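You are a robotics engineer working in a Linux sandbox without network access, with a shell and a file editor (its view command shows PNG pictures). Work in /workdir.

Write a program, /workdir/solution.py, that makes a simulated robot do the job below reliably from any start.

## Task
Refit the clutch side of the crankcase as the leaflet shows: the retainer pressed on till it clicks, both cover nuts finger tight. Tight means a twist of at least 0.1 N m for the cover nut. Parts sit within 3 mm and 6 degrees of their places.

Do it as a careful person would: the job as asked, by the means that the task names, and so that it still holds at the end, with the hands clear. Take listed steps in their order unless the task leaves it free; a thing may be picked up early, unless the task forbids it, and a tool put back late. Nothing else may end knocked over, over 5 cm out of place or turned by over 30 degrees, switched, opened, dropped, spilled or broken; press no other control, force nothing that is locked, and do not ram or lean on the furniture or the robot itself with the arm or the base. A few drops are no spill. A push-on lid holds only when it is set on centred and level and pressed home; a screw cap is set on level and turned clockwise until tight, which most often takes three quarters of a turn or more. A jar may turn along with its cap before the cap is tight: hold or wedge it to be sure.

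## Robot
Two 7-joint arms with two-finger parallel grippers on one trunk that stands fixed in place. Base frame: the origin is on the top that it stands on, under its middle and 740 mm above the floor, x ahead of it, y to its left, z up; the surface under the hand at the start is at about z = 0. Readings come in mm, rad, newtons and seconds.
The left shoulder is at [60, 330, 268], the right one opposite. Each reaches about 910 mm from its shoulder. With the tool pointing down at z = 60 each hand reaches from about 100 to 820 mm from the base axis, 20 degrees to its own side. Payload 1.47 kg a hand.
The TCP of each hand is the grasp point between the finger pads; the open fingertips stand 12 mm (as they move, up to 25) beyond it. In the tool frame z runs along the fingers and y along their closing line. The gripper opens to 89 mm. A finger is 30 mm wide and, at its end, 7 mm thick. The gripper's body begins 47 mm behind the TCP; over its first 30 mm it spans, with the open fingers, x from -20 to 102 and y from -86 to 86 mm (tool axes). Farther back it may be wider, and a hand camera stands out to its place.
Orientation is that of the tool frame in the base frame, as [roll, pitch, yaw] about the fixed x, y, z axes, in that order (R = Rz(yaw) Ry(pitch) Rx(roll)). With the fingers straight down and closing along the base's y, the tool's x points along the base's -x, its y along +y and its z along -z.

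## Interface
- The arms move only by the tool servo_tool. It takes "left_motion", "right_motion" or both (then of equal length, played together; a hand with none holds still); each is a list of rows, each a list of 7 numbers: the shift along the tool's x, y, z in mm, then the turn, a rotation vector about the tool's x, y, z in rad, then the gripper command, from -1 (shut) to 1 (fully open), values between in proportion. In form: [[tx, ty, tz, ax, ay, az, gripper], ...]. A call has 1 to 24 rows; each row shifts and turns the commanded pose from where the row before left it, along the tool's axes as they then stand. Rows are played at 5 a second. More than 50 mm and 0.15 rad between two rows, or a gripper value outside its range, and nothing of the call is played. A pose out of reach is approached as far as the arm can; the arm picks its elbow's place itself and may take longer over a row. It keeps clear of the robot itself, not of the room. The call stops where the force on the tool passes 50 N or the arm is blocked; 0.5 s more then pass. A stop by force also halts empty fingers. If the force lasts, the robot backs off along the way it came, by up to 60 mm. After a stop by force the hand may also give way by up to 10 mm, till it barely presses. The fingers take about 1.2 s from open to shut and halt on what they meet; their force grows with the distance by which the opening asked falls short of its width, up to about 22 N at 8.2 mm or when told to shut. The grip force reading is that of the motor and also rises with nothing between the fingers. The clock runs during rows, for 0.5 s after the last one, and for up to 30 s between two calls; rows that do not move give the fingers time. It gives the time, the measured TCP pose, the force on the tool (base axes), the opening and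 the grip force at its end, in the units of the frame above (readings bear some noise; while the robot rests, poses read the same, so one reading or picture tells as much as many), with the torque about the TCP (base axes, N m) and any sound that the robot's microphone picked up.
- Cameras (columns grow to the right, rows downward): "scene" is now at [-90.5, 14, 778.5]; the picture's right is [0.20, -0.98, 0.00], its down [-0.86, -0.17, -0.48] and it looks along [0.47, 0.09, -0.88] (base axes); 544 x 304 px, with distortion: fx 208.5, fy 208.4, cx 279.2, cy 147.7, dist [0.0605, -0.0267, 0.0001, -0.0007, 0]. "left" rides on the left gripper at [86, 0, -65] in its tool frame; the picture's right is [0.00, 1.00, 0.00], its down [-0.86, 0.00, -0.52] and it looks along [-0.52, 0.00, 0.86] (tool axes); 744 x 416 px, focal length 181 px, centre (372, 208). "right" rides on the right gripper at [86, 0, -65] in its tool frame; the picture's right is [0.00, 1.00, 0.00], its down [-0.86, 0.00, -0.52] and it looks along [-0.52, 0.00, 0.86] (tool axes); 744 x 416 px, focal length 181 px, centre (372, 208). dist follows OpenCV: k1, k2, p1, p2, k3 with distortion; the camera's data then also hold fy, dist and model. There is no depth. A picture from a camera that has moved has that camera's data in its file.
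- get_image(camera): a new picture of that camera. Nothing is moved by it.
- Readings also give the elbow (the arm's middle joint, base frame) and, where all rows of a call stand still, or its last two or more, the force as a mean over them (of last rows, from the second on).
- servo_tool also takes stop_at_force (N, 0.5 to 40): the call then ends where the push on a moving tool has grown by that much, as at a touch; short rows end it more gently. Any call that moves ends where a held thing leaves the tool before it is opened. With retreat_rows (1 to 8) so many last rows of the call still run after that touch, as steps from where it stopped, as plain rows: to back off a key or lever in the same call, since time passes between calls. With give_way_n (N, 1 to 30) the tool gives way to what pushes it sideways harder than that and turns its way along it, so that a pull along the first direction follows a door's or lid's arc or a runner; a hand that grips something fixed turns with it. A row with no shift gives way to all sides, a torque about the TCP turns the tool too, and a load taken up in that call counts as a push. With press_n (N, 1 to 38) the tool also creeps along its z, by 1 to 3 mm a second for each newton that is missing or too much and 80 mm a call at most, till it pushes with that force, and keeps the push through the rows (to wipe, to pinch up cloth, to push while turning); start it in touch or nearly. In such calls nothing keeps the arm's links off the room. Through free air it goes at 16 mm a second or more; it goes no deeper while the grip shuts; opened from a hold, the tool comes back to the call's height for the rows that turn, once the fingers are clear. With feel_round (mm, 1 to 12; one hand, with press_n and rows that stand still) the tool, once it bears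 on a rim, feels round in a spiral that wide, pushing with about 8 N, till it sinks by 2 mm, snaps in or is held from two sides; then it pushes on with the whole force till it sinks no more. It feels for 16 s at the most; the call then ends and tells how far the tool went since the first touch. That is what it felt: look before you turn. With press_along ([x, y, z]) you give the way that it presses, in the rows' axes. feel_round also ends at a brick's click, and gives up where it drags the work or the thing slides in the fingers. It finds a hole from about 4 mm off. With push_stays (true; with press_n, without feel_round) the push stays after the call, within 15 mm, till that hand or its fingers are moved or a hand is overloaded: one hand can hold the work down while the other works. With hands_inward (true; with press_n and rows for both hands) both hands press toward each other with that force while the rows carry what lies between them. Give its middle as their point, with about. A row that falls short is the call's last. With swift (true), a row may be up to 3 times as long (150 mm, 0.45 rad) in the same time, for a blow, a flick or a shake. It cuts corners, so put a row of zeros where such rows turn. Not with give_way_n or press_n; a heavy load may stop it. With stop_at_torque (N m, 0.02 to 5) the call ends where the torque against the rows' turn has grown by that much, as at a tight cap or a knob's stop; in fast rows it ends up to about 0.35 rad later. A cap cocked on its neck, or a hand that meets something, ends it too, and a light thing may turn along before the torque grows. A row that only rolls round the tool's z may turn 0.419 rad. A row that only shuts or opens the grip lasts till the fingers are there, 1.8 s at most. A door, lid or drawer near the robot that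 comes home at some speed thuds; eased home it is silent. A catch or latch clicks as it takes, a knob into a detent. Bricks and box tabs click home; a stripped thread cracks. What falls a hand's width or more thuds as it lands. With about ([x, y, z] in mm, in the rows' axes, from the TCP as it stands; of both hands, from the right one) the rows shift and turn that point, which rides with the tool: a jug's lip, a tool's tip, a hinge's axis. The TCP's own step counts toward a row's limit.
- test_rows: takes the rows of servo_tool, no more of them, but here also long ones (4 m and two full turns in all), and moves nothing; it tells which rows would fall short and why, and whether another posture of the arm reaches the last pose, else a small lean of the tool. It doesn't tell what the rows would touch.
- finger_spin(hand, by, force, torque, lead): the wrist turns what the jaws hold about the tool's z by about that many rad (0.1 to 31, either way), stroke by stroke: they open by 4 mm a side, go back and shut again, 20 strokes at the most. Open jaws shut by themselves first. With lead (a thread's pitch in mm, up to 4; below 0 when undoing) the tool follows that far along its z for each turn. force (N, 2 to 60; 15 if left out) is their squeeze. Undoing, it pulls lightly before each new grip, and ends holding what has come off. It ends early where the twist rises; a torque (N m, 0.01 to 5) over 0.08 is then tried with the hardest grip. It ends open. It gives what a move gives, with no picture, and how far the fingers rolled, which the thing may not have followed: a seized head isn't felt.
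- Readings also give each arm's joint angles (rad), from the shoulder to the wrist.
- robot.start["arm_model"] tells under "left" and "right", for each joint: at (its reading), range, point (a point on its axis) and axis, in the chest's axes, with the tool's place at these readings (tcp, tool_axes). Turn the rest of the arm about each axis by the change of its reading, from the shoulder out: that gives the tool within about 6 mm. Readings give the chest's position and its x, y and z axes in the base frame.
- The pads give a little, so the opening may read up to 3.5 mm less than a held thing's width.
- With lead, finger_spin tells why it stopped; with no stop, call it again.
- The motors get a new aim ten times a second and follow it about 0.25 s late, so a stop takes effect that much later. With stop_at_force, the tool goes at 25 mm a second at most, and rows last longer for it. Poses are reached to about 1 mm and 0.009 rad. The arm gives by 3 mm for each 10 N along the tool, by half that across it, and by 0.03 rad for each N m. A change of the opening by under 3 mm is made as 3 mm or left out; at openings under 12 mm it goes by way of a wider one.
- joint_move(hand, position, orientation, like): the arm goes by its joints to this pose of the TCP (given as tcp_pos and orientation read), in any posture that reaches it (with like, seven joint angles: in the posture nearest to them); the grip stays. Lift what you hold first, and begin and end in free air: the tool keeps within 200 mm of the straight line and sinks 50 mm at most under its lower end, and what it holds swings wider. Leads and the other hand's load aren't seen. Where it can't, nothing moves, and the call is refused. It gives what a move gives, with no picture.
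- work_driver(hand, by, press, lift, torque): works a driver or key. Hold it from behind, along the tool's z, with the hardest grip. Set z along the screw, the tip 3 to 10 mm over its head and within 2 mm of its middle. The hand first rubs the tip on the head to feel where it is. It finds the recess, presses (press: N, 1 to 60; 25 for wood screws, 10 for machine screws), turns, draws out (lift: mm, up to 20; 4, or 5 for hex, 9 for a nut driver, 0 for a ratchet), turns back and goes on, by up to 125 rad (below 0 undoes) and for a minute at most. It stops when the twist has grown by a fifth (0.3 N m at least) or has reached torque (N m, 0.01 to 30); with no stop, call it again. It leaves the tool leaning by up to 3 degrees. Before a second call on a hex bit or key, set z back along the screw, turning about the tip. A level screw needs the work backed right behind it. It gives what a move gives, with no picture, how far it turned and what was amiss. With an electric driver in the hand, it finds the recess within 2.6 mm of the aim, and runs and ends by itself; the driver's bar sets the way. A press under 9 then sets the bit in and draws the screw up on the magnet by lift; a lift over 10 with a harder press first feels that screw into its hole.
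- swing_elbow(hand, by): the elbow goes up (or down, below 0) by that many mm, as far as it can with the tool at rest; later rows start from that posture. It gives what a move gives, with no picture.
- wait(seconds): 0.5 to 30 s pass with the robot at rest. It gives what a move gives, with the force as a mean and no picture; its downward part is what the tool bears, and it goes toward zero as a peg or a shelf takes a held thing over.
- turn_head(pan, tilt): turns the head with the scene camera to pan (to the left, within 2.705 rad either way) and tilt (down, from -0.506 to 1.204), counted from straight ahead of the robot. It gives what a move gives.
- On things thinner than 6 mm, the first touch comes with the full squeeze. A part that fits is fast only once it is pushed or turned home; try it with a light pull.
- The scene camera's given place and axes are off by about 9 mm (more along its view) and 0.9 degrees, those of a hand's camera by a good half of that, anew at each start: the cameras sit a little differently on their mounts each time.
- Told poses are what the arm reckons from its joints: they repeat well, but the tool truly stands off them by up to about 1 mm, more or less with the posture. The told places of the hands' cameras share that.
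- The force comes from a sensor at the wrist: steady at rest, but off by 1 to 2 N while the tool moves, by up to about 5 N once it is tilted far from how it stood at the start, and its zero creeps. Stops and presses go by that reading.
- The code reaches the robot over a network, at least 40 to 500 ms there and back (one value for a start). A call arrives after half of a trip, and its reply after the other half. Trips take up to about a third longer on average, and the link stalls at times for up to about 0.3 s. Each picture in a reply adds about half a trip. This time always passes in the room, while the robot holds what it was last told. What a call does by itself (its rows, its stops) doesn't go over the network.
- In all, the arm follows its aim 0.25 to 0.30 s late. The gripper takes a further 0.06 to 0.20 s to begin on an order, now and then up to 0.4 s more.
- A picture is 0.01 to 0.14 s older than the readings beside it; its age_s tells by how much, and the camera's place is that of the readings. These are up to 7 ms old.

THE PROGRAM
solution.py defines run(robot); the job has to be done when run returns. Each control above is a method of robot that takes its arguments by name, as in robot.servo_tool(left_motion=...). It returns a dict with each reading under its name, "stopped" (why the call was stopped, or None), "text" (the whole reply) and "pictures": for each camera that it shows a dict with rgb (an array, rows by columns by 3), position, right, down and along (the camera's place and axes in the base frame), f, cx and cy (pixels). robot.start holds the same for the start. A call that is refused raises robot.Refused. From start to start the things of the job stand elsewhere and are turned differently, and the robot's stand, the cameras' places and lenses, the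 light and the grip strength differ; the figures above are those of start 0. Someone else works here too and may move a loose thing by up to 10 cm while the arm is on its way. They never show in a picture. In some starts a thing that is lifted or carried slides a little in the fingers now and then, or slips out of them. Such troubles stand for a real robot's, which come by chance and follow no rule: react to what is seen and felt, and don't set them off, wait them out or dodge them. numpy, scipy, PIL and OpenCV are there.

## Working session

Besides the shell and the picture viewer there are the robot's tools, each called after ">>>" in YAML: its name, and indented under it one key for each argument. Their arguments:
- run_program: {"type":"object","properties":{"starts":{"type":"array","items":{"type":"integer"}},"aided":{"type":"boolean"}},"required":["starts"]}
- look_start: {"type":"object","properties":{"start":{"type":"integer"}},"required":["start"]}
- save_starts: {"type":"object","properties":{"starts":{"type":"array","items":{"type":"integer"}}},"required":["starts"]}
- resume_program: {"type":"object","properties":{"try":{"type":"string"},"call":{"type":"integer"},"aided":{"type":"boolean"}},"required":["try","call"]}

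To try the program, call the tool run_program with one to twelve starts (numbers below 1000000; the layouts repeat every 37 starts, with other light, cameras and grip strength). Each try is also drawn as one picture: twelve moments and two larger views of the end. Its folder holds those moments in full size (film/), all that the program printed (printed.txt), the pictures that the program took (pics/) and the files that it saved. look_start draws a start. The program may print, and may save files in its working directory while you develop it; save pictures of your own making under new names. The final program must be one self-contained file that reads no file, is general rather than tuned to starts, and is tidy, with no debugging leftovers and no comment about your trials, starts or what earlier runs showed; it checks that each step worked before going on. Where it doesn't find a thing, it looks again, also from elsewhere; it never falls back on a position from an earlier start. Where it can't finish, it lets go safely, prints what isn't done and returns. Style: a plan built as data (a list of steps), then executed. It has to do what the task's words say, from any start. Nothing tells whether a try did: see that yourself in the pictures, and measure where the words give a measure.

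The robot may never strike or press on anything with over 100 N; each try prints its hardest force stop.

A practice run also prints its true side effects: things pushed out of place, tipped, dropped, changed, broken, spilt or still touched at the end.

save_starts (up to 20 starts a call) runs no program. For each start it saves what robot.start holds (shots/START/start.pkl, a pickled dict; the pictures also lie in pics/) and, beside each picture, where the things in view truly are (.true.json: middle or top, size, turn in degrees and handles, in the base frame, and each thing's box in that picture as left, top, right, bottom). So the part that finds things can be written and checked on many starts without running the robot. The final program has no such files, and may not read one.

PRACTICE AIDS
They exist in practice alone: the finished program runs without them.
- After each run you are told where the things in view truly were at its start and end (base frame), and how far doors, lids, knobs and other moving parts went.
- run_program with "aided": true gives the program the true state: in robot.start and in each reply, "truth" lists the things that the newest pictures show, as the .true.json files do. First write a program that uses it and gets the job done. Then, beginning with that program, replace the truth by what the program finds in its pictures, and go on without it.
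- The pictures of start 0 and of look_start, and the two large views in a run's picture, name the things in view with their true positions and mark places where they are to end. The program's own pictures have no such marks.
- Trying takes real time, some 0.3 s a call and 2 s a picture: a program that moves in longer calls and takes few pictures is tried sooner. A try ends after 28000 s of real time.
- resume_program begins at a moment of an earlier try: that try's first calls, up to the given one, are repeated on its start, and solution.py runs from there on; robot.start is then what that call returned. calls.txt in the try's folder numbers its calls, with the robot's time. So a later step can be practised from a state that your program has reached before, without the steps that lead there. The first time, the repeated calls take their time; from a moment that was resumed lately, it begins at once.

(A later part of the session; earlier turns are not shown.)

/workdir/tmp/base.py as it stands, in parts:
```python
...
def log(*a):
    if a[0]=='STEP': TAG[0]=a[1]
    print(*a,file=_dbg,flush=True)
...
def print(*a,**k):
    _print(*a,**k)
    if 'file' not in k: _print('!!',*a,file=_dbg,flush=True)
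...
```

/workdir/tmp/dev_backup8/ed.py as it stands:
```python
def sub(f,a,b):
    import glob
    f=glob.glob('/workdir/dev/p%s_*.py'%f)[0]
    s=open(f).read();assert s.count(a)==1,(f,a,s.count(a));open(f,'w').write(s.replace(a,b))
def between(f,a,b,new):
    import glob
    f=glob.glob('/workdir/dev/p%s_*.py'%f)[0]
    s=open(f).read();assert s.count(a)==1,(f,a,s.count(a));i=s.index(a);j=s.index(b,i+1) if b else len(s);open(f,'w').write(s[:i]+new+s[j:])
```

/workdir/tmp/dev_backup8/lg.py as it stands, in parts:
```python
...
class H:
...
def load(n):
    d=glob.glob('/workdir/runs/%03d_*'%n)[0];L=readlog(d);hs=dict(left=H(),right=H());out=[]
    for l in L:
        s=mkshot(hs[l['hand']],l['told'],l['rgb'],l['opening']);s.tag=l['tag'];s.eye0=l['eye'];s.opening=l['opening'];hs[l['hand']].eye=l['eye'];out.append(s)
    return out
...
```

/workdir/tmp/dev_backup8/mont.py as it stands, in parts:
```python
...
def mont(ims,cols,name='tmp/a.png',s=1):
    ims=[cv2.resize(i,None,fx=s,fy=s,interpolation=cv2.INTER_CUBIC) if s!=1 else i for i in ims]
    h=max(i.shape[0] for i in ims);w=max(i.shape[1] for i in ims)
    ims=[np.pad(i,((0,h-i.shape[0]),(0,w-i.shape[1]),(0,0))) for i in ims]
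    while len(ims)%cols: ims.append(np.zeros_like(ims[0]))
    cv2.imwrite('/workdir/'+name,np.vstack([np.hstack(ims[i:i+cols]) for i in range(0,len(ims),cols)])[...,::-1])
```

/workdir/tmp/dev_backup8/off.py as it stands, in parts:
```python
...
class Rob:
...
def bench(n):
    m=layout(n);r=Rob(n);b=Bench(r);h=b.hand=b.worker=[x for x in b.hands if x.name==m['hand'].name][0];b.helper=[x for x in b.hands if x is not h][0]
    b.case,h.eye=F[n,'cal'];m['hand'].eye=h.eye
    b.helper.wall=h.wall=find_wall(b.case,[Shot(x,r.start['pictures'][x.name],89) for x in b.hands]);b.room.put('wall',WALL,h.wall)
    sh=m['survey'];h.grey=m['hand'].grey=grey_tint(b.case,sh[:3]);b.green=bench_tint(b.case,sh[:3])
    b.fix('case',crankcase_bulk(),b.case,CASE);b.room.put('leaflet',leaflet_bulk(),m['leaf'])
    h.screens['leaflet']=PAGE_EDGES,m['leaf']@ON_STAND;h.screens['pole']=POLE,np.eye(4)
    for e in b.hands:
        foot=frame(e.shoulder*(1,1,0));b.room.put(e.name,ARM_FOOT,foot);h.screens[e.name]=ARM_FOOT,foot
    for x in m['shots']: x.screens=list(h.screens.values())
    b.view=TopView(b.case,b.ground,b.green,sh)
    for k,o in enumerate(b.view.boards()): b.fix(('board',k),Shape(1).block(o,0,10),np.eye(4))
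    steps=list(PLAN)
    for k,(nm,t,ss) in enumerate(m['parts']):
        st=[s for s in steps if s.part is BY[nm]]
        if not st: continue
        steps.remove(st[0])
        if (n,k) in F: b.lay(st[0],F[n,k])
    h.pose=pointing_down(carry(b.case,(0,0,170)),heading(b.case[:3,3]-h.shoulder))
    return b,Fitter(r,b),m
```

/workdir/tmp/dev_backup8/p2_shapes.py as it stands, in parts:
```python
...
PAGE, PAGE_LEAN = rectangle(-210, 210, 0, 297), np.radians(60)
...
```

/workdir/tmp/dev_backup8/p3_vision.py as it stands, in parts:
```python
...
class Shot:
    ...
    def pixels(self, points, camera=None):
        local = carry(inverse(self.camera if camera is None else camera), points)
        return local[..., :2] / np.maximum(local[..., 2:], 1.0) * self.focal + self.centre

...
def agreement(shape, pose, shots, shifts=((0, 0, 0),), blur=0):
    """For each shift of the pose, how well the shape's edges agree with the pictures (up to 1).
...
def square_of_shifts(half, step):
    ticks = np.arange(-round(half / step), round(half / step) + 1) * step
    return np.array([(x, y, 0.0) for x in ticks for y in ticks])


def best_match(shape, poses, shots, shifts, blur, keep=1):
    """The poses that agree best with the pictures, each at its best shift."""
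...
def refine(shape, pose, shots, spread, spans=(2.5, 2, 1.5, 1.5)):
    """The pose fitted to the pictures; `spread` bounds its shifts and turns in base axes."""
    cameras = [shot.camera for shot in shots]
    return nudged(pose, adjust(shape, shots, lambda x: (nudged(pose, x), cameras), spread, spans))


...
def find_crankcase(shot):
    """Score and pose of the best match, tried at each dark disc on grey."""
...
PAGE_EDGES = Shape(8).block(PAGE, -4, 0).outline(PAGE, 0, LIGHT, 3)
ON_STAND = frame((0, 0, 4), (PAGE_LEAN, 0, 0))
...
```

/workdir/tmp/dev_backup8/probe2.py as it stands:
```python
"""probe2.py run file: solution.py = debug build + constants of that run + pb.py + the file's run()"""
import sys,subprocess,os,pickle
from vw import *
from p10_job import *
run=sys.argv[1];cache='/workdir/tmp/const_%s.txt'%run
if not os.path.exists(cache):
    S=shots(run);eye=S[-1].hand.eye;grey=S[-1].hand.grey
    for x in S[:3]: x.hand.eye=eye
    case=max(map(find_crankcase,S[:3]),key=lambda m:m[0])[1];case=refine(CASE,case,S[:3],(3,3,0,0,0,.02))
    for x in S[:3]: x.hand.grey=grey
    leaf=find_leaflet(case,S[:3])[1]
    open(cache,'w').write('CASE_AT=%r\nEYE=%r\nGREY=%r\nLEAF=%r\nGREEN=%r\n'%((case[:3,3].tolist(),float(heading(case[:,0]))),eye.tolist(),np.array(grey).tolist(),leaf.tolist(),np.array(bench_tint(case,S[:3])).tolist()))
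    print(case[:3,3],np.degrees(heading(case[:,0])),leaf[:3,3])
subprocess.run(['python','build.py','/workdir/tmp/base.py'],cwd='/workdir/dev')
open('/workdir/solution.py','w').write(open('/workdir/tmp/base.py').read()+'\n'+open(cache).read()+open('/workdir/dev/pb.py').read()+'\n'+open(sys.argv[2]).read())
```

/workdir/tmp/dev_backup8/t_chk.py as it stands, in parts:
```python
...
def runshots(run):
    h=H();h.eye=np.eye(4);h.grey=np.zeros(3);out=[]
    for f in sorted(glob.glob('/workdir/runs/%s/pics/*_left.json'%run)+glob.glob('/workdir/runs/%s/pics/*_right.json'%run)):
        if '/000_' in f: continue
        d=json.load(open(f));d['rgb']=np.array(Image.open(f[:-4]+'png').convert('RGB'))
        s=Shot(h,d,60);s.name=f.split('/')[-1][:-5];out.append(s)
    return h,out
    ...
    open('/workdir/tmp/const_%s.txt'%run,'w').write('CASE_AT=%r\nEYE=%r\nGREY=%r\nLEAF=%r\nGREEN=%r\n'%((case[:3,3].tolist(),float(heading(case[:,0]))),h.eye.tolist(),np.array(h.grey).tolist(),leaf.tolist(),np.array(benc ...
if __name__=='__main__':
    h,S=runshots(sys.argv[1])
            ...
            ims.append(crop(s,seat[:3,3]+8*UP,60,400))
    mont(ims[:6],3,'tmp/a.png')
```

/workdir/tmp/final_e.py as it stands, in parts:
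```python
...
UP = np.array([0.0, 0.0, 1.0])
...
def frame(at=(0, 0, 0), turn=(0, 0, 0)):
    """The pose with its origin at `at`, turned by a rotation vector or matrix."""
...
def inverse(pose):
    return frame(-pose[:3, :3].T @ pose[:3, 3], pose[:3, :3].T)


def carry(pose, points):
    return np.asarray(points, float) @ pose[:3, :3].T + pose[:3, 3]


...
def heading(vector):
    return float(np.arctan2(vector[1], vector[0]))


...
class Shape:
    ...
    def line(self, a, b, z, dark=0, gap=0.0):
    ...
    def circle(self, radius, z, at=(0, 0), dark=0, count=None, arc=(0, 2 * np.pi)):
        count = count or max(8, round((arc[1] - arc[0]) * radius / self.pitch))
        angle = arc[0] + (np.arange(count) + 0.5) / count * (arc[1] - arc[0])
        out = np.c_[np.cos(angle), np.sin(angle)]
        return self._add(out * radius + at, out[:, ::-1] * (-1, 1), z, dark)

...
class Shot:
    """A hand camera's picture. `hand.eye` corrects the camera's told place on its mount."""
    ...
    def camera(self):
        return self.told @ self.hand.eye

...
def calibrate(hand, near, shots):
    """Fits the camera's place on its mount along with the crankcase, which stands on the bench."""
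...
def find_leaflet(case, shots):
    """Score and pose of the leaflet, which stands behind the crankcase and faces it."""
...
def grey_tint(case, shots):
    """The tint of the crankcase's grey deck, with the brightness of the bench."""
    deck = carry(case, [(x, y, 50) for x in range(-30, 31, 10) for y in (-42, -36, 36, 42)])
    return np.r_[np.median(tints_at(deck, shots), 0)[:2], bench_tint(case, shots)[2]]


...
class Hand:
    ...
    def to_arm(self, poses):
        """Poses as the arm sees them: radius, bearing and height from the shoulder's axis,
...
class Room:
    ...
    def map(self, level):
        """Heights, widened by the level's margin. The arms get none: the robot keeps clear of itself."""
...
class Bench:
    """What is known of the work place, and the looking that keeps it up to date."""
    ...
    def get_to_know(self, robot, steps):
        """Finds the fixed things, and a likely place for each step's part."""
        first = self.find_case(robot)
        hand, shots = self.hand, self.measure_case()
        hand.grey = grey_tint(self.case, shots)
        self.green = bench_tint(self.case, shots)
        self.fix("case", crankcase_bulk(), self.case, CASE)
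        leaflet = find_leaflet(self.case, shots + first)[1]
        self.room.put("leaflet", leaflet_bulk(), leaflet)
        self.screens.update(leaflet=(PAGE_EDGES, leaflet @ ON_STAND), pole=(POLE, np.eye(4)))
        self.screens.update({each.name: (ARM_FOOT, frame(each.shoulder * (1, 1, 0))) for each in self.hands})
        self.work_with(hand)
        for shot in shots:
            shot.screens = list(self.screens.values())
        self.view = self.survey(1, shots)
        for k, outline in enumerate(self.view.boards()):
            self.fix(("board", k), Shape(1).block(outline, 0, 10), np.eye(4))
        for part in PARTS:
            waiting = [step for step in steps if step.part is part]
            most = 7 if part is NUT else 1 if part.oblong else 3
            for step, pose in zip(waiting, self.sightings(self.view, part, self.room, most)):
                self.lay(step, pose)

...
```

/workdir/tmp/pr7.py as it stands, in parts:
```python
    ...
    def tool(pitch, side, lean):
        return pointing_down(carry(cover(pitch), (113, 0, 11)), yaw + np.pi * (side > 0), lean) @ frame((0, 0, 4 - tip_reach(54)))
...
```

>>> run_program:
  starts: [1358,1071,1072,1073,1074,1075,1076,1077]

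```text
start 1358: the program ran to its end; ended at 1078 s after 581 calls; force stops 2, the hardest at 50 N; side effects: none; picture: runs/076_start1358/film.png
truly, at the start (base frame, mm): needle bearing middle [438.0, -555.0, 7.0], turned -43.0 degrees; clutch drum middle [795.0, -756.0, 13.0], turned 66.0 degrees; rim sprocket middle [567.0, -707.0, 4.0], turned -41.0 degrees; steel side plate middle [473.0, -146.0, 23.0], turned 168.0 degrees; sprocket cover middle [239.0, -256.0, 18.0], turned 134.0 degrees; push-on retainer middle [754.0, -614.0, 15.0], turned -121.0 degrees; cover nut middle [385.0, -449.0, 6.0], turned -124.0 degrees; cover nut middle [209.0, -346.0, 6.0], turned -91.0 degrees; clutch leaflet middle [279.0, -649.0, 133.0], turned 131.0 degrees; narrow parts board middle [430.0, -137.0, 11.0], turned 168.0 degrees
truly, at the end (base frame, mm): needle bearing middle [532.0, -465.0, 74.0], turned -39.0 degrees; clutch drum middle [533.0, -465.0, 68.0], turned -165.0 degrees; rim sprocket middle [533.0, -466.0, 73.0], turned -45.0 degrees; steel side plate middle [467.0, -401.0, 71.0], turned 135.0 degrees; sprocket cover middle [506.0, -440.0, 89.0], turned 135.0 degrees; push-on retainer middle [532.0, -465.0, 86.0], turned -120.0 degrees; cover nut middle [482.0, -416.0, 101.0], turned -3.0 degrees
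second cover nut tight: stopped in row 3 (right hand): the force on the tool passed its limit at 50 N (the readings are from after the stop); the commanded pose is now the measured one
second cover nut tight: stopped in row 6 (right hand): the force on the tool passed its limit at 50 N (the readings are from after the stop); the commanded pose is now the measured one
Not done: second cover nut tight

start 1071: the program ran to its end; ended at 969 s after 332 calls; force stops 0; side effects: none; picture: runs/076_start1071/film.png
truly, at the start (base frame, mm): needle bearing middle [845.0, 406.0, 7.0], turned -9.0 degrees; clutch drum middle [592.0, 279.0, 13.0], turned -142.0 degrees; rim sprocket middle [609.0, 375.0, 4.0], turned 92.0 degrees; steel side plate middle [230.0, 206.0, 23.0], turned -132.0 degrees; sprocket cover middle [290.0, 86.0, 18.0], turned -126.0 degrees; push-on retainer middle [731.0, 386.0, 5.0], turned 114.0 degrees; cover nut middle [412.0, 61.0, 6.0], turned -15.0 degrees; cover nut middle [192.0, 330.0, 6.0], turned 89.0 degrees; clutch leaflet middle [648.0, 95.0, 133.0], turned -135.0 degrees; square parts board middle [624.0, 528.0, 8.0], turned -135.0 degrees
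truly, at the end (base frame, mm): sprocket cover middle [440.0, 364.0, 89.0], turned -135.0 degrees; cover nut middle [387.0, 313.0, 101.0], turned -47.0 degrees; cover nut middle [416.0, 341.0, 101.0], turned 74.0 degrees; narrow parts board middle [201.0, 174.0, 11.0], turned -132.0 degrees; clutch leaflet middle [648.0, 95.0, 133.0], turned -135.0 degrees; square parts board middle [624.0, 528.0, 8.0], turned -135.0 degrees
rim sprocket on the splines: it slipped out of the fingers
All is fitted and checked.

start 1072: the program ran to its end; ended at 971 s after 339 calls; force stops 0; side effects: none; picture: runs/076_start1072/film.png
truly, at the start (base frame, mm): needle bearing middle [293.0, 457.0, 7.0], turned 54.0 degrees; clutch drum middle [655.0, 557.0, 18.0], turned -133.0 degrees; rim sprocket middle [396.0, 565.0, 4.0], turned -124.0 degrees; steel side plate middle [179.0, 143.0, 23.0], turned -132.0 degrees; sprocket cover middle [269.0, 29.0, 18.0], turned -143.0 degrees; push-on retainer middle [533.0, 432.0, 15.0], turned -10.0 degrees; cover nut middle [54.0, 168.0, 6.0], turned 77.0 degrees; cover nut middle [217.0, 296.0, 6.0], turned 157.0 degrees; narrow parts board middle [149.0, 111.0, 11.0], turned -132.0 degrees; clutch leaflet middle [614.0, 73.0, 133.0], turned -130.0 degrees
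truly, at the end (base frame, mm): steel side plate middle [330.0, 256.0, 71.0], turned -135.0 degrees; sprocket cover middle [370.0, 294.0, 89.0], turned -135.0 degrees; cover nut middle [317.0, 242.0, 101.0], turned 118.0 degrees; cover nut middle [345.0, 270.0, 101.0], turned 119.0 degrees; narrow parts board middle [149.0, 111.0, 11.0], turned -132.0 degrees; clutch leaflet middle [614.0, 73.0, 133.0], turned -130.0 degrees; square parts board middle [622.0, 454.0, 8.0], turned -106.0 degrees
All is fitted and checked.

start 1073: the program ran to its end; ended at 858 s after 304 calls; force stops 0; side effects: none; picture: runs/076_start1073/film.png
truly, at the start (base frame, mm): needle bearing middle [210.0, 331.0, 7.0], turned -91.0 degrees; clutch drum middle [252.0, 455.0, 13.0], turned -125.0 degrees; rim sprocket middle [525.0, 255.0, 4.0], turned 107.0 degrees; steel side plate middle [180.0, 151.0, 23.0], turned -148.0 degrees; sprocket cover middle [302.0, 41.0, 18.0], turned -155.0 degrees; push-on retainer middle [610.0, 531.0, 15.0], turned 158.0 degrees; cover nut middle [279.0, 397.0, 6.0], turned -136.0 degrees; clutch leaflet middle [688.0, 139.0, 133.0], turned -135.0 degrees; narrow parts board middle [142.0, 128.0, 11.0], turned -148.0 degrees
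truly, at the end (base frame, mm): steel side plate middle [330.0, 255.0, 71.0], turned -135.0 degrees; sprocket cover middle [369.0, 294.0, 89.0], turned -135.0 degrees; cover nut middle [345.0, 270.0, 101.0], turned 179.0 degrees; cover nut middle [317.0, 242.0, 101.0], turned 57.0 degrees; narrow parts board middle [142.0, 128.0, 11.0], turned -148.0 degrees; square parts board middle [576.0, 444.0, 8.0], turned -150.0 degrees; clutch leaflet middle [688.0, 139.0, 133.0], turned -135.0 degrees
All is fitted and checked.

start 1074: the program ran to its end; ended at 1010 s after 326 calls; force stops 0; side effects: none; picture: runs/076_start1074/film.png
truly, at the start (base frame, mm): needle bearing middle [505.0, 578.0, 7.0], turned -114.0 degrees; clutch drum middle [803.0, 588.0, 20.0], turned -121.0 degrees; rim sprocket middle [634.0, 763.0, 4.0], turned -99.0 degrees; steel side plate middle [284.0, 412.0, 23.0], turned -107.0 degrees; sprocket cover middle [424.0, 43.0, 18.0], turned 97.0 degrees; push-on retainer middle [704.0, 396.0, 5.0], turned -130.0 degrees; cover nut middle [392.0, 492.0, 6.0], turned 162.0 degrees; cover nut middle [527.0, 245.0, 6.0], turned -179.0 degrees; narrow parts board middle [271.0, 370.0, 11.0], turned -107.0 degrees
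truly, at the end (base frame, mm): sprocket cover middle [512.0, 435.0, 89.0], turned -135.0 degrees; cover nut middle [486.0, 412.0, 101.0], turned 87.0 degrees; cover nut middle [458.0, 383.0, 101.0], turned -169.0 degrees; narrow parts board middle [271.0, 370.0, 11.0], turned -107.0 degrees; clutch leaflet middle [774.0, 188.0, 133.0], turned -138.0 degrees; square parts board middle [707.0, 630.0, 8.0], turned -139.0 degrees
rim sprocket on the splines: it slipped out of the fingers
All is fitted and checked.

start 1075: the program ran to its end; ended at 959 s after 323 calls; force stops 0; side effects: none; picture: runs/076_start1075/film.png
truly, at the start (base frame, mm): needle bearing middle [412.0, 216.0, 7.0], turned 149.0 degrees; clutch drum middle [631.0, 684.0, 13.0], turned 21.0 degrees; rim sprocket middle [352.0, 470.0, 4.0], turned -44.0 degrees; steel side plate middle [173.0, 162.0, 23.0], turned -130.0 degrees; sprocket cover middle [250.0, 38.0, 18.0], turned 29.0 degrees; push-on retainer middle [307.0, 433.0, 5.0], turned 177.0 degrees; cover nut middle [205.0, 310.0, 6.0], turned 105.0 degrees; cover nut middle [378.0, 123.0, 6.0], turned 59.0 degrees; clutch leaflet middle [597.0, 53.0, 133.0], turned -146.0 degrees; square parts board middle [589.0, 493.0, 8.0], turned -135.0 degrees; narrow parts board middle [144.0, 128.0, 11.0], turned -130.0 degrees
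truly, at the end (base frame, mm): sprocket cover middle [406.0, 328.0, 89.0], turned -135.0 degrees; cover nut middle [380.0, 305.0, 101.0], turned 14.0 degrees; cover nut middle [352.0, 277.0, 101.0], turned 59.0 degrees; narrow parts board middle [144.0, 128.0, 11.0], turned -130.0 degrees; clutch leaflet middle [597.0, 53.0, 133.0], turned -146.0 degrees; square parts board middle [589.0, 493.0, 8.0], turned -135.0 degrees
first cover nut tight: it is no longer where it was
All is fitted and checked.

start 1076: the program ran to its end; ended at 1016 s after 324 calls; force stops 0; side effects: none; picture: runs/076_start1076/film.png
truly, at the start (base frame, mm): clutch drum middle [334.0, 736.0, 18.0], turned -50.0 degrees; rim sprocket middle [426.0, 467.0, 4.0], turned 19.0 degrees; steel side plate middle [228.0, 133.0, 23.0], turned -84.0 degrees; sprocket cover middle [482.0, 48.0, 18.0], turned -104.0 degrees; push-on retainer middle [393.0, 581.0, 5.0], turned 155.0 degrees; cover nut middle [443.0, 235.0, 6.0], turned -23.0 degrees; cover nut middle [17.0, 141.0, 6.0], turned 157.0 degrees; clutch leaflet middle [578.0, 479.0, 133.0], turned -91.0 degrees; narrow parts board middle [233.0, 89.0, 11.0], turned -84.0 degrees; square parts board middle [244.0, 639.0, 8.0], turned -86.0 degrees
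truly, at the end (base frame, mm): steel side plate middle [254.0, 314.0, 71.0], turned -90.0 degrees; sprocket cover middle [254.0, 370.0, 89.0], turned -90.0 degrees; cover nut middle [253.0, 295.0, 101.0], turned -3.0 degrees; cover nut middle [253.0, 335.0, 101.0], turned -168.0 degrees; narrow parts board middle [233.0, 89.0, 11.0], turned -84.0 degrees; clutch leaflet middle [578.0, 479.0, 133.0], turned -91.0 degrees; square parts board middle [244.0, 639.0, 8.0], turned -86.0 degrees
All is fitted and checked.

start 1077: the program ran to its end; ended at 852 s after 282 calls; force stops 0; side effects: none; picture: runs/076_start1077/film.png
truly, at the start (base frame, mm): needle bearing middle [602.0, 387.0, 17.0], turned -97.0 degrees; clutch drum middle [598.0, 638.0, 13.0], turned 174.0 degrees; rim sprocket middle [310.0, 448.0, 4.0], turned 119.0 degrees; steel side plate middle [127.0, 200.0, 23.0], turned -148.0 degrees; sprocket cover middle [157.0, -69.0, 18.0], turned 15.0 degrees; push-on retainer middle [477.0, 229.0, 5.0], turned 133.0 degrees; cover nut middle [359.0, 130.0, 6.0], turned -97.0 degrees; clutch leaflet middle [667.0, 161.0, 133.0], turned -125.0 degrees; square parts board middle [569.0, 420.0, 8.0], turned -141.0 degrees; narrow parts board middle [89.0, 177.0, 11.0], turned -148.0 degrees
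truly, at the end (base frame, mm): steel side plate middle [330.0, 256.0, 71.0], turned -135.0 degrees; sprocket cover middle [371.0, 294.0, 89.0], turned -135.0 degrees; cover nut middle [317.0, 242.0, 101.0], turned -122.0 degrees; cover nut middle [345.0, 270.0, 101.0], turned -121.0 degrees; narrow parts board middle [89.0, 177.0, 11.0], turned -148.0 degrees; clutch leaflet middle [667.0, 161.0, 133.0], turned -125.0 degrees; square parts board middle [569.0, 420.0, 8.0], turned -141.0 degrees
All is fitted and checked.
```

```bash
cd /workdir/runs/076_start1358; awk '{printf "%s:%s:%s ", $1, int($2), substr($4,1,6)}' calls.txt | cut -d' ' -f330-600; ls film; ls pics | grep png | tail -22 | tr '\n' ' '
```

```text
330:516:servo_ 331:516:get_im 332:518:servo_ 333:524:servo_ 334:525:servo_ 335:527:servo_ 336:529:servo_ 337:531:servo_ 338:531:get_im 339:533:servo_ 340:535:servo_ 341:537:servo_ 342:538:servo_ 343:538:test_r 344:540:servo_ 345:541:servo_ 346:542:swing_ 347:543:servo_ 348:545:servo_ 349:545:get_im 350:546:test_r 351:547:servo_ 352:549:servo_ 353:550:servo_ 354:552:servo_ 355:553:servo_ 356:554:servo_ 357:554:get_im 358:557:test_r 359:559:servo_ 360:560:servo_ 361:562:servo_ 362:563:servo_ 363:564:servo_ 364:566:servo_ 365:567:servo_ 366:569:servo_ 367:571:servo_ 368:571:get_im 369:572:servo_ 370:574:servo_ 371:576:servo_ 372:578:servo_ 373:578:get_im 374:580:servo_ 375:580:test_r 376:582:servo_ 377:584:servo_ 378:585:servo_ 379:587:servo_ 380:589:servo_ 381:589:get_im 382:590:servo_ 383:592:servo_ 384:656:finger 385:715:finger 386:748:finger 387:761:finger 388:762:servo_ 389:764:servo_ 390:765:servo_ 391:765:get_im 392:767:servo_ 393:769:servo_ 394:771:servo_ 395:772:servo_ 396:772:test_r 397:774:servo_ 398:776:servo_ 399:777:servo_ 400:777:get_im 401:778:test_r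 402:779:servo_ 403:781:servo_ 404:782:servo_ 405:783:servo_ 406:784:servo_ 407:785:servo_ 408:786:servo_ 409:787:servo_ 410:788:servo_ 411:789:get_im 412:790:test_r 413:791:servo_ 414:792:servo_ 415:794:servo_ 416:795:servo_ 417:796:servo_ 418:797:servo_ 419:798:servo_ 420:799:servo_ 421:799:get_im 422:799:test_r 423:801:servo_ 424:802:swing_ 425:803:servo_ 426:803:get_im 427:804:test_r 428:805:servo_ 429:806:servo_ 430:807:get_im 431:810:test_r 432:811:servo_ 433:813:servo_ 434:814:servo_ 435:815:get_im 436:845:test_r 437:846:servo_ 438:846:get_im 439:849:test_r 440:850:servo_ 441:850:get_im 442:852:test_r 443:853:servo_ 444:855:servo_ 445:856:servo_ 446:858:servo_ 447:859:servo_ 448:859:get_im 449:873:test_r 450:875:servo_ 451:877:servo_ 452:878:servo_ 453:880:servo_ 454:881:servo_ 455:881:get_im 456:882:test_r 457:884:servo_ 458:885:servo_ 459:887:servo_ 460:887:get_im 461:888:test_r 462:890:servo_ 463:892:servo_ 464:893:servo_ 465:895:servo_ 466:895:get_im 467:896:test_r 468:897:servo_ 469:899:servo_ 470:901:servo_ 471:902:servo_ 472:902:get_im 473:903:test_r 474:905:servo_ 475:907:servo_ 476:910:servo_ 477:912:servo_ 478:912:get_im 479:912:test_r 480:914:servo_ 481:914:get_im 482:915:test_r 483:916:servo_ 484:918:servo_ 485:918:get_im 486:918:test_r 487:920:servo_ 488:922:servo_ 489:922:get_im 490:922:test_r 491:923:servo_ 492:925:servo_ 493:925:get_im 494:926:test_r 495:927:servo_ 496:928:servo_ 497:930:servo_ 498:930:get_im 499:930:test_r 500:931:servo_ 501:933:servo_ 502:934:servo_ 503:935:servo_ 504:936:servo_ 505:937:get_im 506:956:test_r 507:957:servo_ 508:958:servo_ 509:959:servo_ 510:961:servo_ 511:962:servo_ 512:964:servo_ 513:965:servo_ 514:966:servo_ 515:967:servo_ 516:968:servo_ 517:970:servo_ 518:970:test_r 519:972:servo_ 520:973:servo_ 521:974:servo_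 522:976:servo_ 523:978:servo_ 524:979:servo_ 525:981:servo_ 526:982:swing_ 527:982:get_im 528:983:test_r 529:985:servo_ 530:987:servo_ 531:988:servo_ 532:988:get_im 533:988:test_r 534:990:servo_ 535:991:servo_ 536:991:get_im 537:991:test_r 538:993:servo_ 539:995:servo_ 540:995:get_im 541:999:test_r 542:1000:servo_ 543:1002:servo_ 544:1003:servo_ 545:1005:servo_ 546:1005:get_im 547:1007:test_r 548:1008:servo_ 549:1010:servo_ 550:1012:servo_ 551:1014:servo_ 552:1014:get_im 553:1016:test_r 554:1018:servo_ 555:1020:servo_ 556:1021:servo_ 557:1023:servo_ 558:1025:servo_ 559:1025:get_im 560:1047:test_r 561:1049:servo_ 562:1051:servo_ 563:1053:servo_ 564:1054:servo_ 565:1055:get_im 566:1056:test_r 567:1057:servo_ 568:1059:servo_ 569:1061:servo_ 570:1062:servo_ 571:1064:servo_ 572:1066:servo_ 573:1066:test_r 574:1068:servo_ 575:1069:servo_ 576:1071:servo_ 577:1072:servo_ 578:1074:servo_ 579:1075:servo_ 580:1076:joint_ 581:1078:servo_ 
00_0s.png
01_38s.png
02_62s.png
03_125s.png
04_178s.png
05_222s.png
06_311s.png
07_388s.png
08_541s.png
09_845s.png
10_956s.png
11_1078s.png
486_right.png 489_right.png 496_right.png 503_right.png 508_right.png 515_right.png 521_right.png 527_right.png 530_right.png 534_right.png 538_right.png 542_right.png 547_right.png 554_right.png 577_right.png 582_right.png 586_right.png 590_right.png 596_right.png 603_right.png 610_right.png 616_right.png 
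```

View /workdir/runs/076_start1358/film.png

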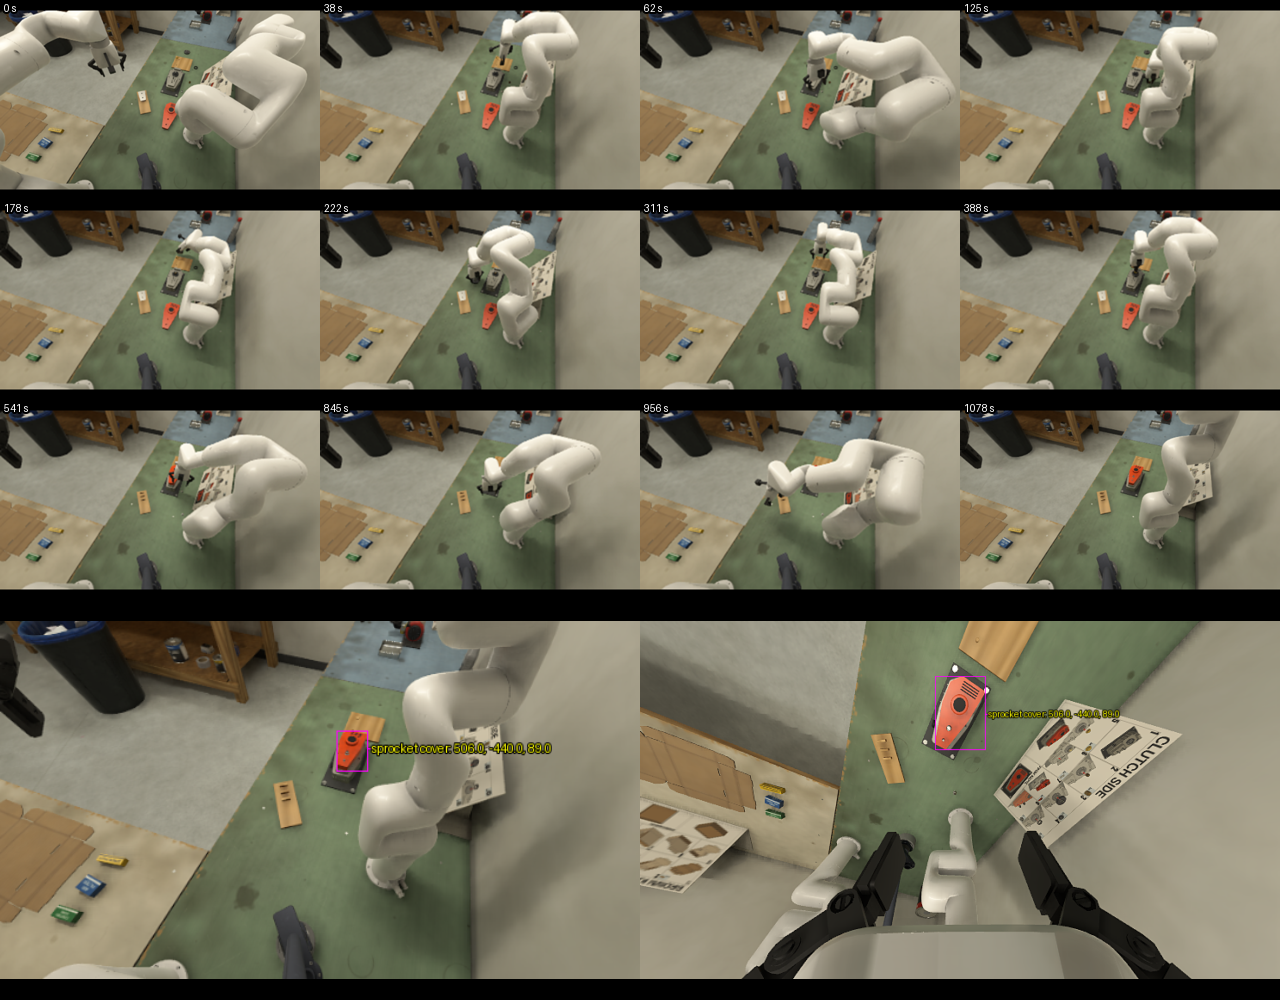

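```bash
cd /workdir/dev; export OMP_NUM_THREADS=1; cat > t_1358.py <<'EOF'
from t_chk import *
from off import Rob
import builtins; builtins.log=lambda *a:None
run='076_start1358'
h,S=runshots(run)
case=max(map(find_crankcase,S[:3]),key=lambda m:m[0])[1]
case=calibrate(h,case,S[:3]);h.grey=grey_tint(case,S[:3])
b=Bench(Rob(1358));H_=b.hands[1]
first=[Shot(H_,Rob(1358).start['pictures']['right'],89)]
leaf=find_leaflet(case,S[:3]+first)
print('case',case[:3,3].round(),'leaf',leaf[0],leaf[1][:3,3].round(),np.degrees(heading(leaf[1][:,0])).round(), 'only3',find_leaflet(case,S[:3])[1][:3,3].round())
if __name__=='__main__':
  ims=[]
  for s in S:
    if int(s.name[:3])>=440:
        print(s.name,s.tool[:3,3].round(),H_.to_arm(s.tool).round(2),'cam',s.camera[:3,3].round())
        im=cv2.resize(s.rgb.astype(np.uint8),(465,260));cv2.putText(im,s.name,(3,15),0,.5,(255,0,0),1);ims.append(im)
  mont(ims[:12],3,'tmp/a.png');mont(ims[12:24],3,'tmp/b.png')
EOF
python t_1358.py; ls /workdir/tmp/a.png /workdir/dev/tmp/a.png 2>&1
```

```text
case [ 532. -465.    0.] leaf 0.4511561346212495 [ 494. -744.    2.] 132.0 only3 [ 353. -586.    2.]
446_right [ 271. -487.   59.] [263.06  -0.64  59.12  -0.42  -0.01  -0.01] cam [ 317. -565.  130.]
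457_right [ 298. -546.   59.] [321.27  -0.74  59.26   2.12  -0.    -0.  ] cam [ 313. -457.  130.]
467_right [ 302. -490.  109.] [290.21  -0.58 109.03   0.    -0.    -0.  ] cam [ 378. -538.  180.]
473_right [ 181. -414.  132.] [147.38  -0.61 132.34   0.    -0.25   0.  ] cam [ 267. -473.  178.]
477_right [ 210. -532.  109.] [251.75  -0.93 108.82   0.     0.     0.  ] cam [ 265. -603.  180.]
482_right [ 376. -321.   75.] [316.44   0.03  75.38  -0.41  -0.    -0.  ] cam [ 460. -353.  146.]
486_right [ 376. -321.   75.] [316.63   0.03  75.2   -0.4    0.     0.  ] cam [ 460. -353.  146.]
489_right [ 386. -300.   66.] [327.92   0.09  66.16  -0.41  -0.    -0.  ] cam [ 472. -326.  137.]
496_right [ 442. -328.   67.] [381.93   0.01  67.03   1.77  -0.     0.  ] cam [ 422. -240.  138.]
503_right [ 333. -431.   55.] [290.8   -0.35  55.47  -0.    -0.    -0.01] cam [ 418. -460.  126.]
508_right [ 445. -173.   77.] [416.23   0.39  76.7   -0.4   -0.    -0.  ] cam [ 535. -173.  147.]
515_right [ 247. -516.   59.] [264.41  -0.78  58.57   0.42  -0.    -0.  ] cam [ 332. -547.  129.]
521_right [ 379. -158.   76.] [362.89   0.49  75.99  -0.4    0.     0.  ] cam [ 469. -149.  147.]
527_right [ 724. -581.  183.] [710.53  -0.36 183.28  -0.     0.3   -0.  ] cam [ 785. -603.  278.]
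530_right [ 574. -677.  182.] [620.12  -0.59 182.38  -0.     0.3   -0.  ] cam [ 628. -712.  277.]
534_right [ 633. -457.  182.] [587.27  -0.22 182.2   -0.     0.29   0.  ] cam [ 698. -470.  276.]
538_right [ 393. -507.  183.] [376.96  -0.49 183.4    0.     0.3    0.  ] cam [ 451. -536.  277.]
542_right [ 447. -295.  184.] [388.23   0.09 183.86  -0.     0.3    0.01] cam [ 511. -289.  278.]
547_right [ 323. -362.  228.] [264.98  -0.12 228.15  -0.    -0.26  -0.01] cam [ 427. -373.  274.]
554_right [368. -70. 183.] [403.29   0.7  183.08  -0.     0.3   -0.  ] cam [417. -27. 277.]
577_right [ 298. -515.   57.] [301.76  -0.66  57.34  -1.27   0.09  -0.28] cam [ 276. -577.  151.]
582_right [ 283. -530.  109.] [300.06  -0.73 109.11  -0.    -0.    -0.  ] cam [ 351. -589.  180.]
586_right [ 168. -449.  133.] [160.89  -0.83 132.82  -0.01  -0.25  -0.01] cam [ 240. -525.  179.]
590_right [ 203. -597.  199.] [302.84  -1.08 198.75  -0.     0.3   -0.  ] cam [ 236. -653.  293.]
596_right [ 375. -318.   94.] [315.16   0.04  93.51  -0.    -0.31   0.  ] cam [ 482. -313.  134.]
603_right [ 459. -293.   93.] [401.29   0.09  92.87  -2.15   0.16   0.26] cam [ 411. -388.  134.]
610_right [ 466. -580.   95.] [476.69  -0.55  94.81   0.79  -0.21  -0.21] cam [ 569. -554.  136.]
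616_right [ 278. -529.   58.] [295.4   -0.74  57.9   -0.94   0.17  -0.24] cam [ 272. -595.  152.]
ls: cannot access '/workdir/dev/tmp/a.png': No such file or directory
/workdir/tmp/a.png
```

```bash
cd /workdir/dev; sed -n '/^def find_leaflet/,/^def find_wall/p' p3_vision.py; grep -n "PAGE\b\|PAGE_LEAN\|def leaflet_bulk" -A3 p2_shapes.py | head -40; cat > t_1358b.py <<'EOF'
from t_1358 import *
ims=[]
good=find_leaflet(case,S[:3])
print(good[0])
for s in S[:3]+first:
    im=s.rgb.astype(np.uint8).copy()
    for pose,col in ((leaf[1],(255,0,0)),(good[1],(0,0,255))):
        P=carry(pose@ON_STAND,np.c_[PAGE,np.zeros(4)])
        for a,c in zip(P,np.roll(P,1,0)):
            L=a+np.linspace(0,1,60)[:,None]*(c-a)
            for p,q in zip(s.pixels(L),carry(inverse(s.camera),L)):
                if q[2]>5 and np.abs(p).max()<2000: cv2.circle(im,tuple(int(v) for v in p),2,col,-1)
    ims.append(im)
    print([round(agreement(PAGE_EDGES,p@ON_STAND,[s])[0],2) for p in (leaf[1],good[1])])
mont(ims,2,'tmp/a.png')
EOF
python t_1358b.py
```

```text
def find_leaflet(case, shots):
    """Score and pose of the leaflet, which stands behind the crankcase and faces it."""
    poses = [case @ frame((x, y, 0), UP * yaw) @ ON_STAND for x in range(-320, 400, 80)
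             for y in (160, 240, 320) for yaw in np.radians(np.arange(-21, 22, 3))]
    shifts = square_of_shifts(40, 8) @ case[:3, :3].T
    found = []
    for _, pose in best_match(PAGE_EDGES, poses, shots, shifts, 2.5, 4):
        pose = refine(PAGE_EDGES, pose, shots, (10, 10, 1, 0, 0, 0.05), (6, 4, 2))
        found.append((agreement(PAGE_EDGES, pose, shots, blur=1.0)[0], pose @ inverse(ON_STAND)))
    return max(found, key=lambda match: match[0])


# ---------------------------------------------------------------- the bench

def tints_at(points, shots):
    return np.vstack([shot.tints(points)[shot.open_to(points)] for shot in shots])


def bench_tint(case, shots):
    """The tint of the bench's green top, or None where too little of it is in view."""
    tints = tints_at(carry(case, square_of_shifts(220, 11) * (1.8, 1.2, 0) + (50, 20, 0)), shots)
    if len(tints) < 400:
        return None
    greenest = np.median(tints[np.argsort(-tints[:, :2].min(1))[:len(tints) // 2]], 0)
    return np.median(tints[np.argsort(norm(tints[:, :2] - greenest[:2]))[:len(tints) // 2]], 0)


def grey_tint(case, shots):
    """The tint of the crankcase's grey deck, with the brightness of the bench."""
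    deck = carry(case, [(x, y, 50) for x in range(-30, 31, 10) for y in (-42, -36, 36, 42)])
    return np.r_[np.median(tints_at(deck, shots), 0)[:2], bench_tint(case, shots)[2]]


def find_wall(case, shots):
16:PAGE, PAGE_LEAN = rectangle(-210, 210, 0, 297), np.radians(60)
17-
18-
19-def crankcase():
--
51:def leaflet_bulk():
52-    """Origin under the middle of the page's lower edge, y toward the back."""
53-    shape = Shape(1)
54-    for front in np.arange(0, 150, 6.0):
55:        shape.block(rectangle(-211, 211, front - 2, 195), 0, min(8 + (front + 6) * np.tan(PAGE_LEAN), 266))
56-    return shape
57-
58-
case [ 532. -465.    0.] leaf 0.4511561346212495 [ 494. -744.    2.] 132.0 only3 [ 353. -586.    2.]
0.7362199384112691
[np.float64(0.0), np.float64(0.0)]
[np.float64(0.56), np.float64(0.72)]
[np.float64(0.38), np.float64(0.72)]
[np.float64(0.33), np.float64(0.42)]
```

View /workdir/tmp/a.png

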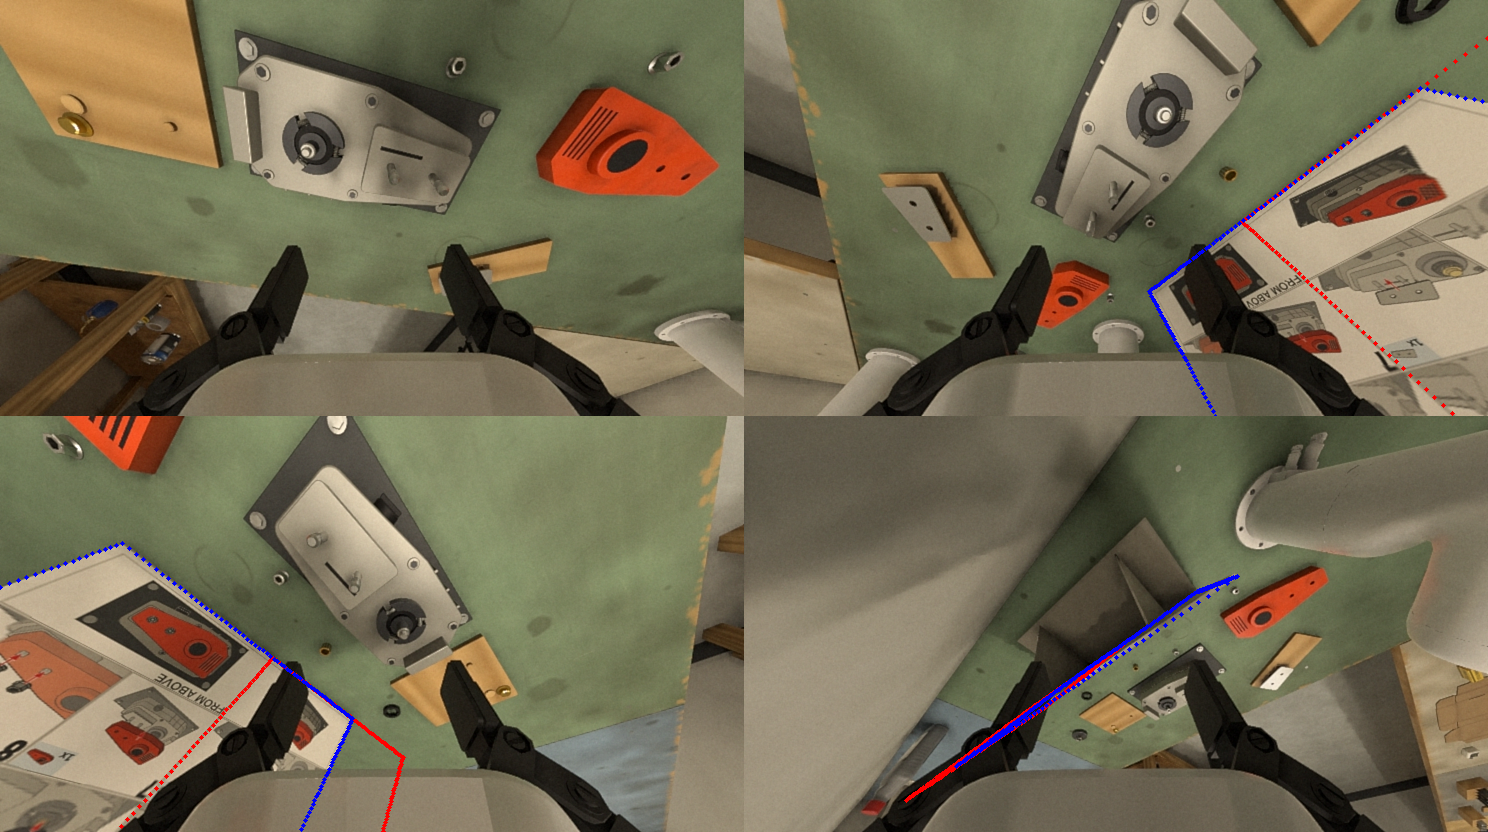

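```bash
cd /workdir/dev; export OMP_NUM_THREADS=1; sed -n '/^def agreement/,/^def refine/p' p3_vision.py; sed -n '/^def best_match/,/^def /p' p3_vision.py; ls -d ../runs/0{57,58,63,71,74,76}_* | wc -l; ls ../runs/071_start1057/pics | head -12 | tr '\n' ' '; cat ../runs/071_start1057/pics/000_left.json | head -c 600
```

```text
def agreement(shape, pose, shots, shifts=((0, 0, 0),), blur=0):
    """For each shift of the pose, how well the shape's edges agree with the pictures (up to 1).
    Edges of all directions count alike, so that mere stripes agree with nothing."""
    total, count = np.zeros(len(shifts)), 0.1 * len(shape.edges)
    for shot in shots:
        points, normals, shades = shot.edges(shape, pose)
        if len(points):
            into = inverse(shot.camera)
            x, y, z = (np.float32(carry(into @ pose, points).T[:, None])
                       + np.float32(into[:3, :3] @ np.transpose(shifts))[..., None])
            scale, (cx, cy) = np.float32(shot.focal) / np.maximum(z, 1), np.float32(shot.centre)
            field = cv2.remap(shot.field(blur), x * scale + cx, y * scale + cy, cv2.INTER_LINEAR)
            (nx, ny), lined = normals.T, np.where(shades != 0, 0.6, 1)[:, None]
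            ways = np.c_[nx * nx - ny * ny, 2 * nx * ny]
            weights = np.exp(-1.6 * ways @ ways.mean(0))
            expected = np.c_[lined * ways, -0.4 * shades[:, None] * normals] * (weights / weights.mean())[:, None]
            total += field.reshape(len(shifts), -1) @ np.float32(expected.ravel())
            count += len(points)
    return total / count


def square_of_shifts(half, step):
    ticks = np.arange(-round(half / step), round(half / step) + 1) * step
    return np.array([(x, y, 0.0) for x in ticks for y in ticks])


def best_match(shape, poses, shots, shifts, blur, keep=1):
    """The poses that agree best with the pictures, each at its best shift."""
    found = []
    for pose in poses:
        scores = agreement(shape, pose, shots, shifts, blur)
        found.append((scores.max(), shifted(pose, shifts[scores.argmax()])))
    return sorted(found, key=lambda match: -match[0])[:keep]


def adjust(shape, shots, place, spread, spans):
    """Least squares on the edges. place(x) gives the shape's pose and the cameras' poses for
    the unknowns x, which are expected to be zero to within `spread`."""
    spread = np.asarray(spread, float)
    free, x = np.flatnonzero(spread), np.zeros(len(spread))
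    for span in spans:
        pose, cameras = place(x)
        targets = []
        for k, shot in enumerate(shots):
            points, normals, shades = shot.edges(shape, pose)
            if len(points):
                pixels = shot.pixels(carry(pose, points), cameras[k])
                offset, weight = shot.nearest_edges(pixels, normals, shades, span)
                targets.append((k, points, normals, (pixels * normals).sum(1) + offset, weight))
        if not targets:
            break

        def misses(x):
            pose, cameras = place(x)
            return np.concatenate([(shots[k].pixels(carry(pose, points), cameras[k]) * normals).sum(1) - aim
                                   for k, points, normals, aim, _ in targets])

        strength, miss = np.concatenate([target[4] for target in targets]), misses(x)
        slopes = np.array([misses(x + 0.01 * spread * (np.arange(len(x)) == k)) - miss for k in free]).T / 0.01
        step = np.zeros(len(free))
        for _ in range(3):
            weight = strength / (1 + ((miss + slopes @ step) / (0.3 * span)) ** 2)
            step = -np.linalg.solve(slopes.T @ (slopes * weight[:, None]) + np.eye(len(free)),
                                    slopes.T @ (weight * miss) + x[free] / spread[free])
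        x[free] += step * spread[free]
    return x


def refine(shape, pose, shots, spread, spans=(2.5, 2, 1.5, 1.5)):
def best_match(shape, poses, shots, shifts, blur, keep=1):
    """The poses that agree best with the pictures, each at its best shift."""
    found = []
    for pose in poses:
        scores = agreement(shape, pose, shots, shifts, blur)
        found.append((scores.max(), shifted(pose, shifts[scores.argmax()])))
    return sorted(found, key=lambda match: -match[0])[:keep]


def adjust(shape, shots, place, spread, spans):
48
000_left.json 000_left.png 000_right.json 000_right.png 000_scene.json 000_scene.png 006_left.json 006_left.png 008_left.json 008_left.png 011_left.json 011_left.png {"position": [285.8, 429.6, 407.9], "right": [-0.0014, 1.0, -0.0025], "down": [0.8563, 0.0024, 0.5165], "along": [0.5165, -0.0014, -0.8563], "f": 181.1, "cx": 372.0, "cy": 208.0, "age_s": 0.042}
```

```bash
cd /workdir/dev; export OMP_NUM_THREADS=1; cp p3_vision.py ../tmp/p3_before_leaf.py; python - <<'EOF'
from ed import *
between(3,'def find_leaflet','\n\n# ---------------------------------------------------------------- the bench','''def find_leaflet(case, shots):
    """The pose of the leaflet, which stands behind the crankcase and faces it.
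    Its long lower edge is the easiest to find, so the best match is then tried all along that line."""
    def best_of(poses, shifts):
        found = [refine(PAGE_EDGES, pose, shots, (10, 10, 1, 0, 0, 0.05), (6, 4, 2))
                 for _, pose in best_match(PAGE_EDGES, poses, shots, shifts, 2.5, 4)]
        return max(found, key=lambda pose: agreement(PAGE_EDGES, pose, shots, blur=1.0)[0])

    page = best_of([case @ frame((x, y, 0), UP * yaw) @ ON_STAND for x in range(-320, 400, 80) for y in (160, 240, 320)
                    for yaw in np.radians(np.arange(-21, 22, 3))], square_of_shifts(40, 8) @ case[:3, :3].T)
    log("leaflet", page[:3, 3].round(), agreement(PAGE_EDGES, page, shots, blur=1.0)[0].round(2))  #dbg
    page = best_of([page @ frame((x, 0, 0)) for x in range(-400, 401, 40)], np.outer(np.arange(-20, 21, 4), page[:3, 0]))
    return page @ inverse(ON_STAND)
''')
sub(8,'find_leaflet(self.case, shots + first)[1]','find_leaflet(self.case, shots + first)')
EOF
sed -i 's/find_leaflet(case,S\[:3\])\[1\]/find_leaflet(case,S[:3])/' t_chk.py probe2.py
cat > t_leaf.py <<'EOF'
import sys,glob,json,builtins,time
from data import *
from p10_job import *
from PIL import Image
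OUT=[]
builtins.log=lambda *a:OUT.append(a)
def truth(n):
    for k in [n%37]+[m for m in (100,137,1062) if m%37==n%37]:
        for f in glob.glob('/workdir/shots/%d/pics/*.true.json'%k):
            d=json.load(open(f))
            for t in (d if isinstance(d,list) else d.get('things',d.get('truth',[]))):
                if 'leaflet' in t['name']: return np.array(t['middle'])
for run in sys.argv[1:]:
    n=int(run.split('start')[1]);t0=time.time()
    fs=[f for f in sorted(glob.glob(run+'/pics/*_left.json')+glob.glob(run+'/pics/*_right.json')) if '/000_' not in f][:3]
    if len(fs)<3: continue
    side='left' if 'left' in fs[0] else 'right'
    h=H();h.eye=np.eye(4);h.grey=np.zeros(3);S=[]
    for f in fs+[run+'/pics/000_%s.json'%side]:
        d=json.load(open(f));d['rgb']=np.array(Image.open(f[:-4]+'png').convert('RGB'));S.append(Shot(h,d,89))
    case=calibrate(h,find_crankcase(S[1])[1],S[:3])
    OUT.clear();p=find_leaflet(case,S);tr=truth(n)
    print(n,'first',OUT[-1][1:],'then',p[:3,3].round(),round(agreement(PAGE_EDGES,p@ON_STAND,S,blur=1.0)[0],2),'true in its frame',None if tr is None else carry(inverse(p),tr).round(),'%.0fs'%(time.time()-t0),flush=True)
EOF
R=$(ls -d ../runs/076_start1358 ../runs/0{71,74}_start1062 ../runs/076_start107* ../runs/074_start106[4-9] ../runs/071_start10{57,58,59,60,61,63} ../runs/063_start105*); A=$(echo $R | tr ' ' '\n' | awk 'NR%2==1'); B=$(echo $R | tr ' ' '\n' | awk 'NR%2==0'); (timeout 150 python t_leaf.py $A > ../tmp/sa.txt 2>&1 &) ; timeout 150 python t_leaf.py $B > ../tmp/sb.txt 2>&1; sleep 8; cat ../tmp/sa.txt ../tmp/sb.txt | sed 's/array//; s/np.float64//' | cut -c1-160
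```

```text
Traceback (most recent call last):
  File "/workdir/dev/t_leaf.py", line 22, in <module>
    OUT.clear();p=find_leaflet(case,S);tr=truth(n)
                                          ~~~~~^^^
  File "/workdir/dev/t_leaf.py", line 12, in truth
    if 'leaflet' in t['name']: return np.(t['middle'])
                                               ~^^^^^^^^^^
KeyError: 'middle'
Traceback (most recent call last):
  File "/workdir/dev/t_leaf.py", line 22, in <module>
    OUT.clear();p=find_leaflet(case,S);tr=truth(n)
                                          ~~~~~^^^
  File "/workdir/dev/t_leaf.py", line 12, in truth
    if 'leaflet' in t['name']: return np.(t['middle'])
                                               ~^^^^^^^^^^
KeyError: 'middle'
```

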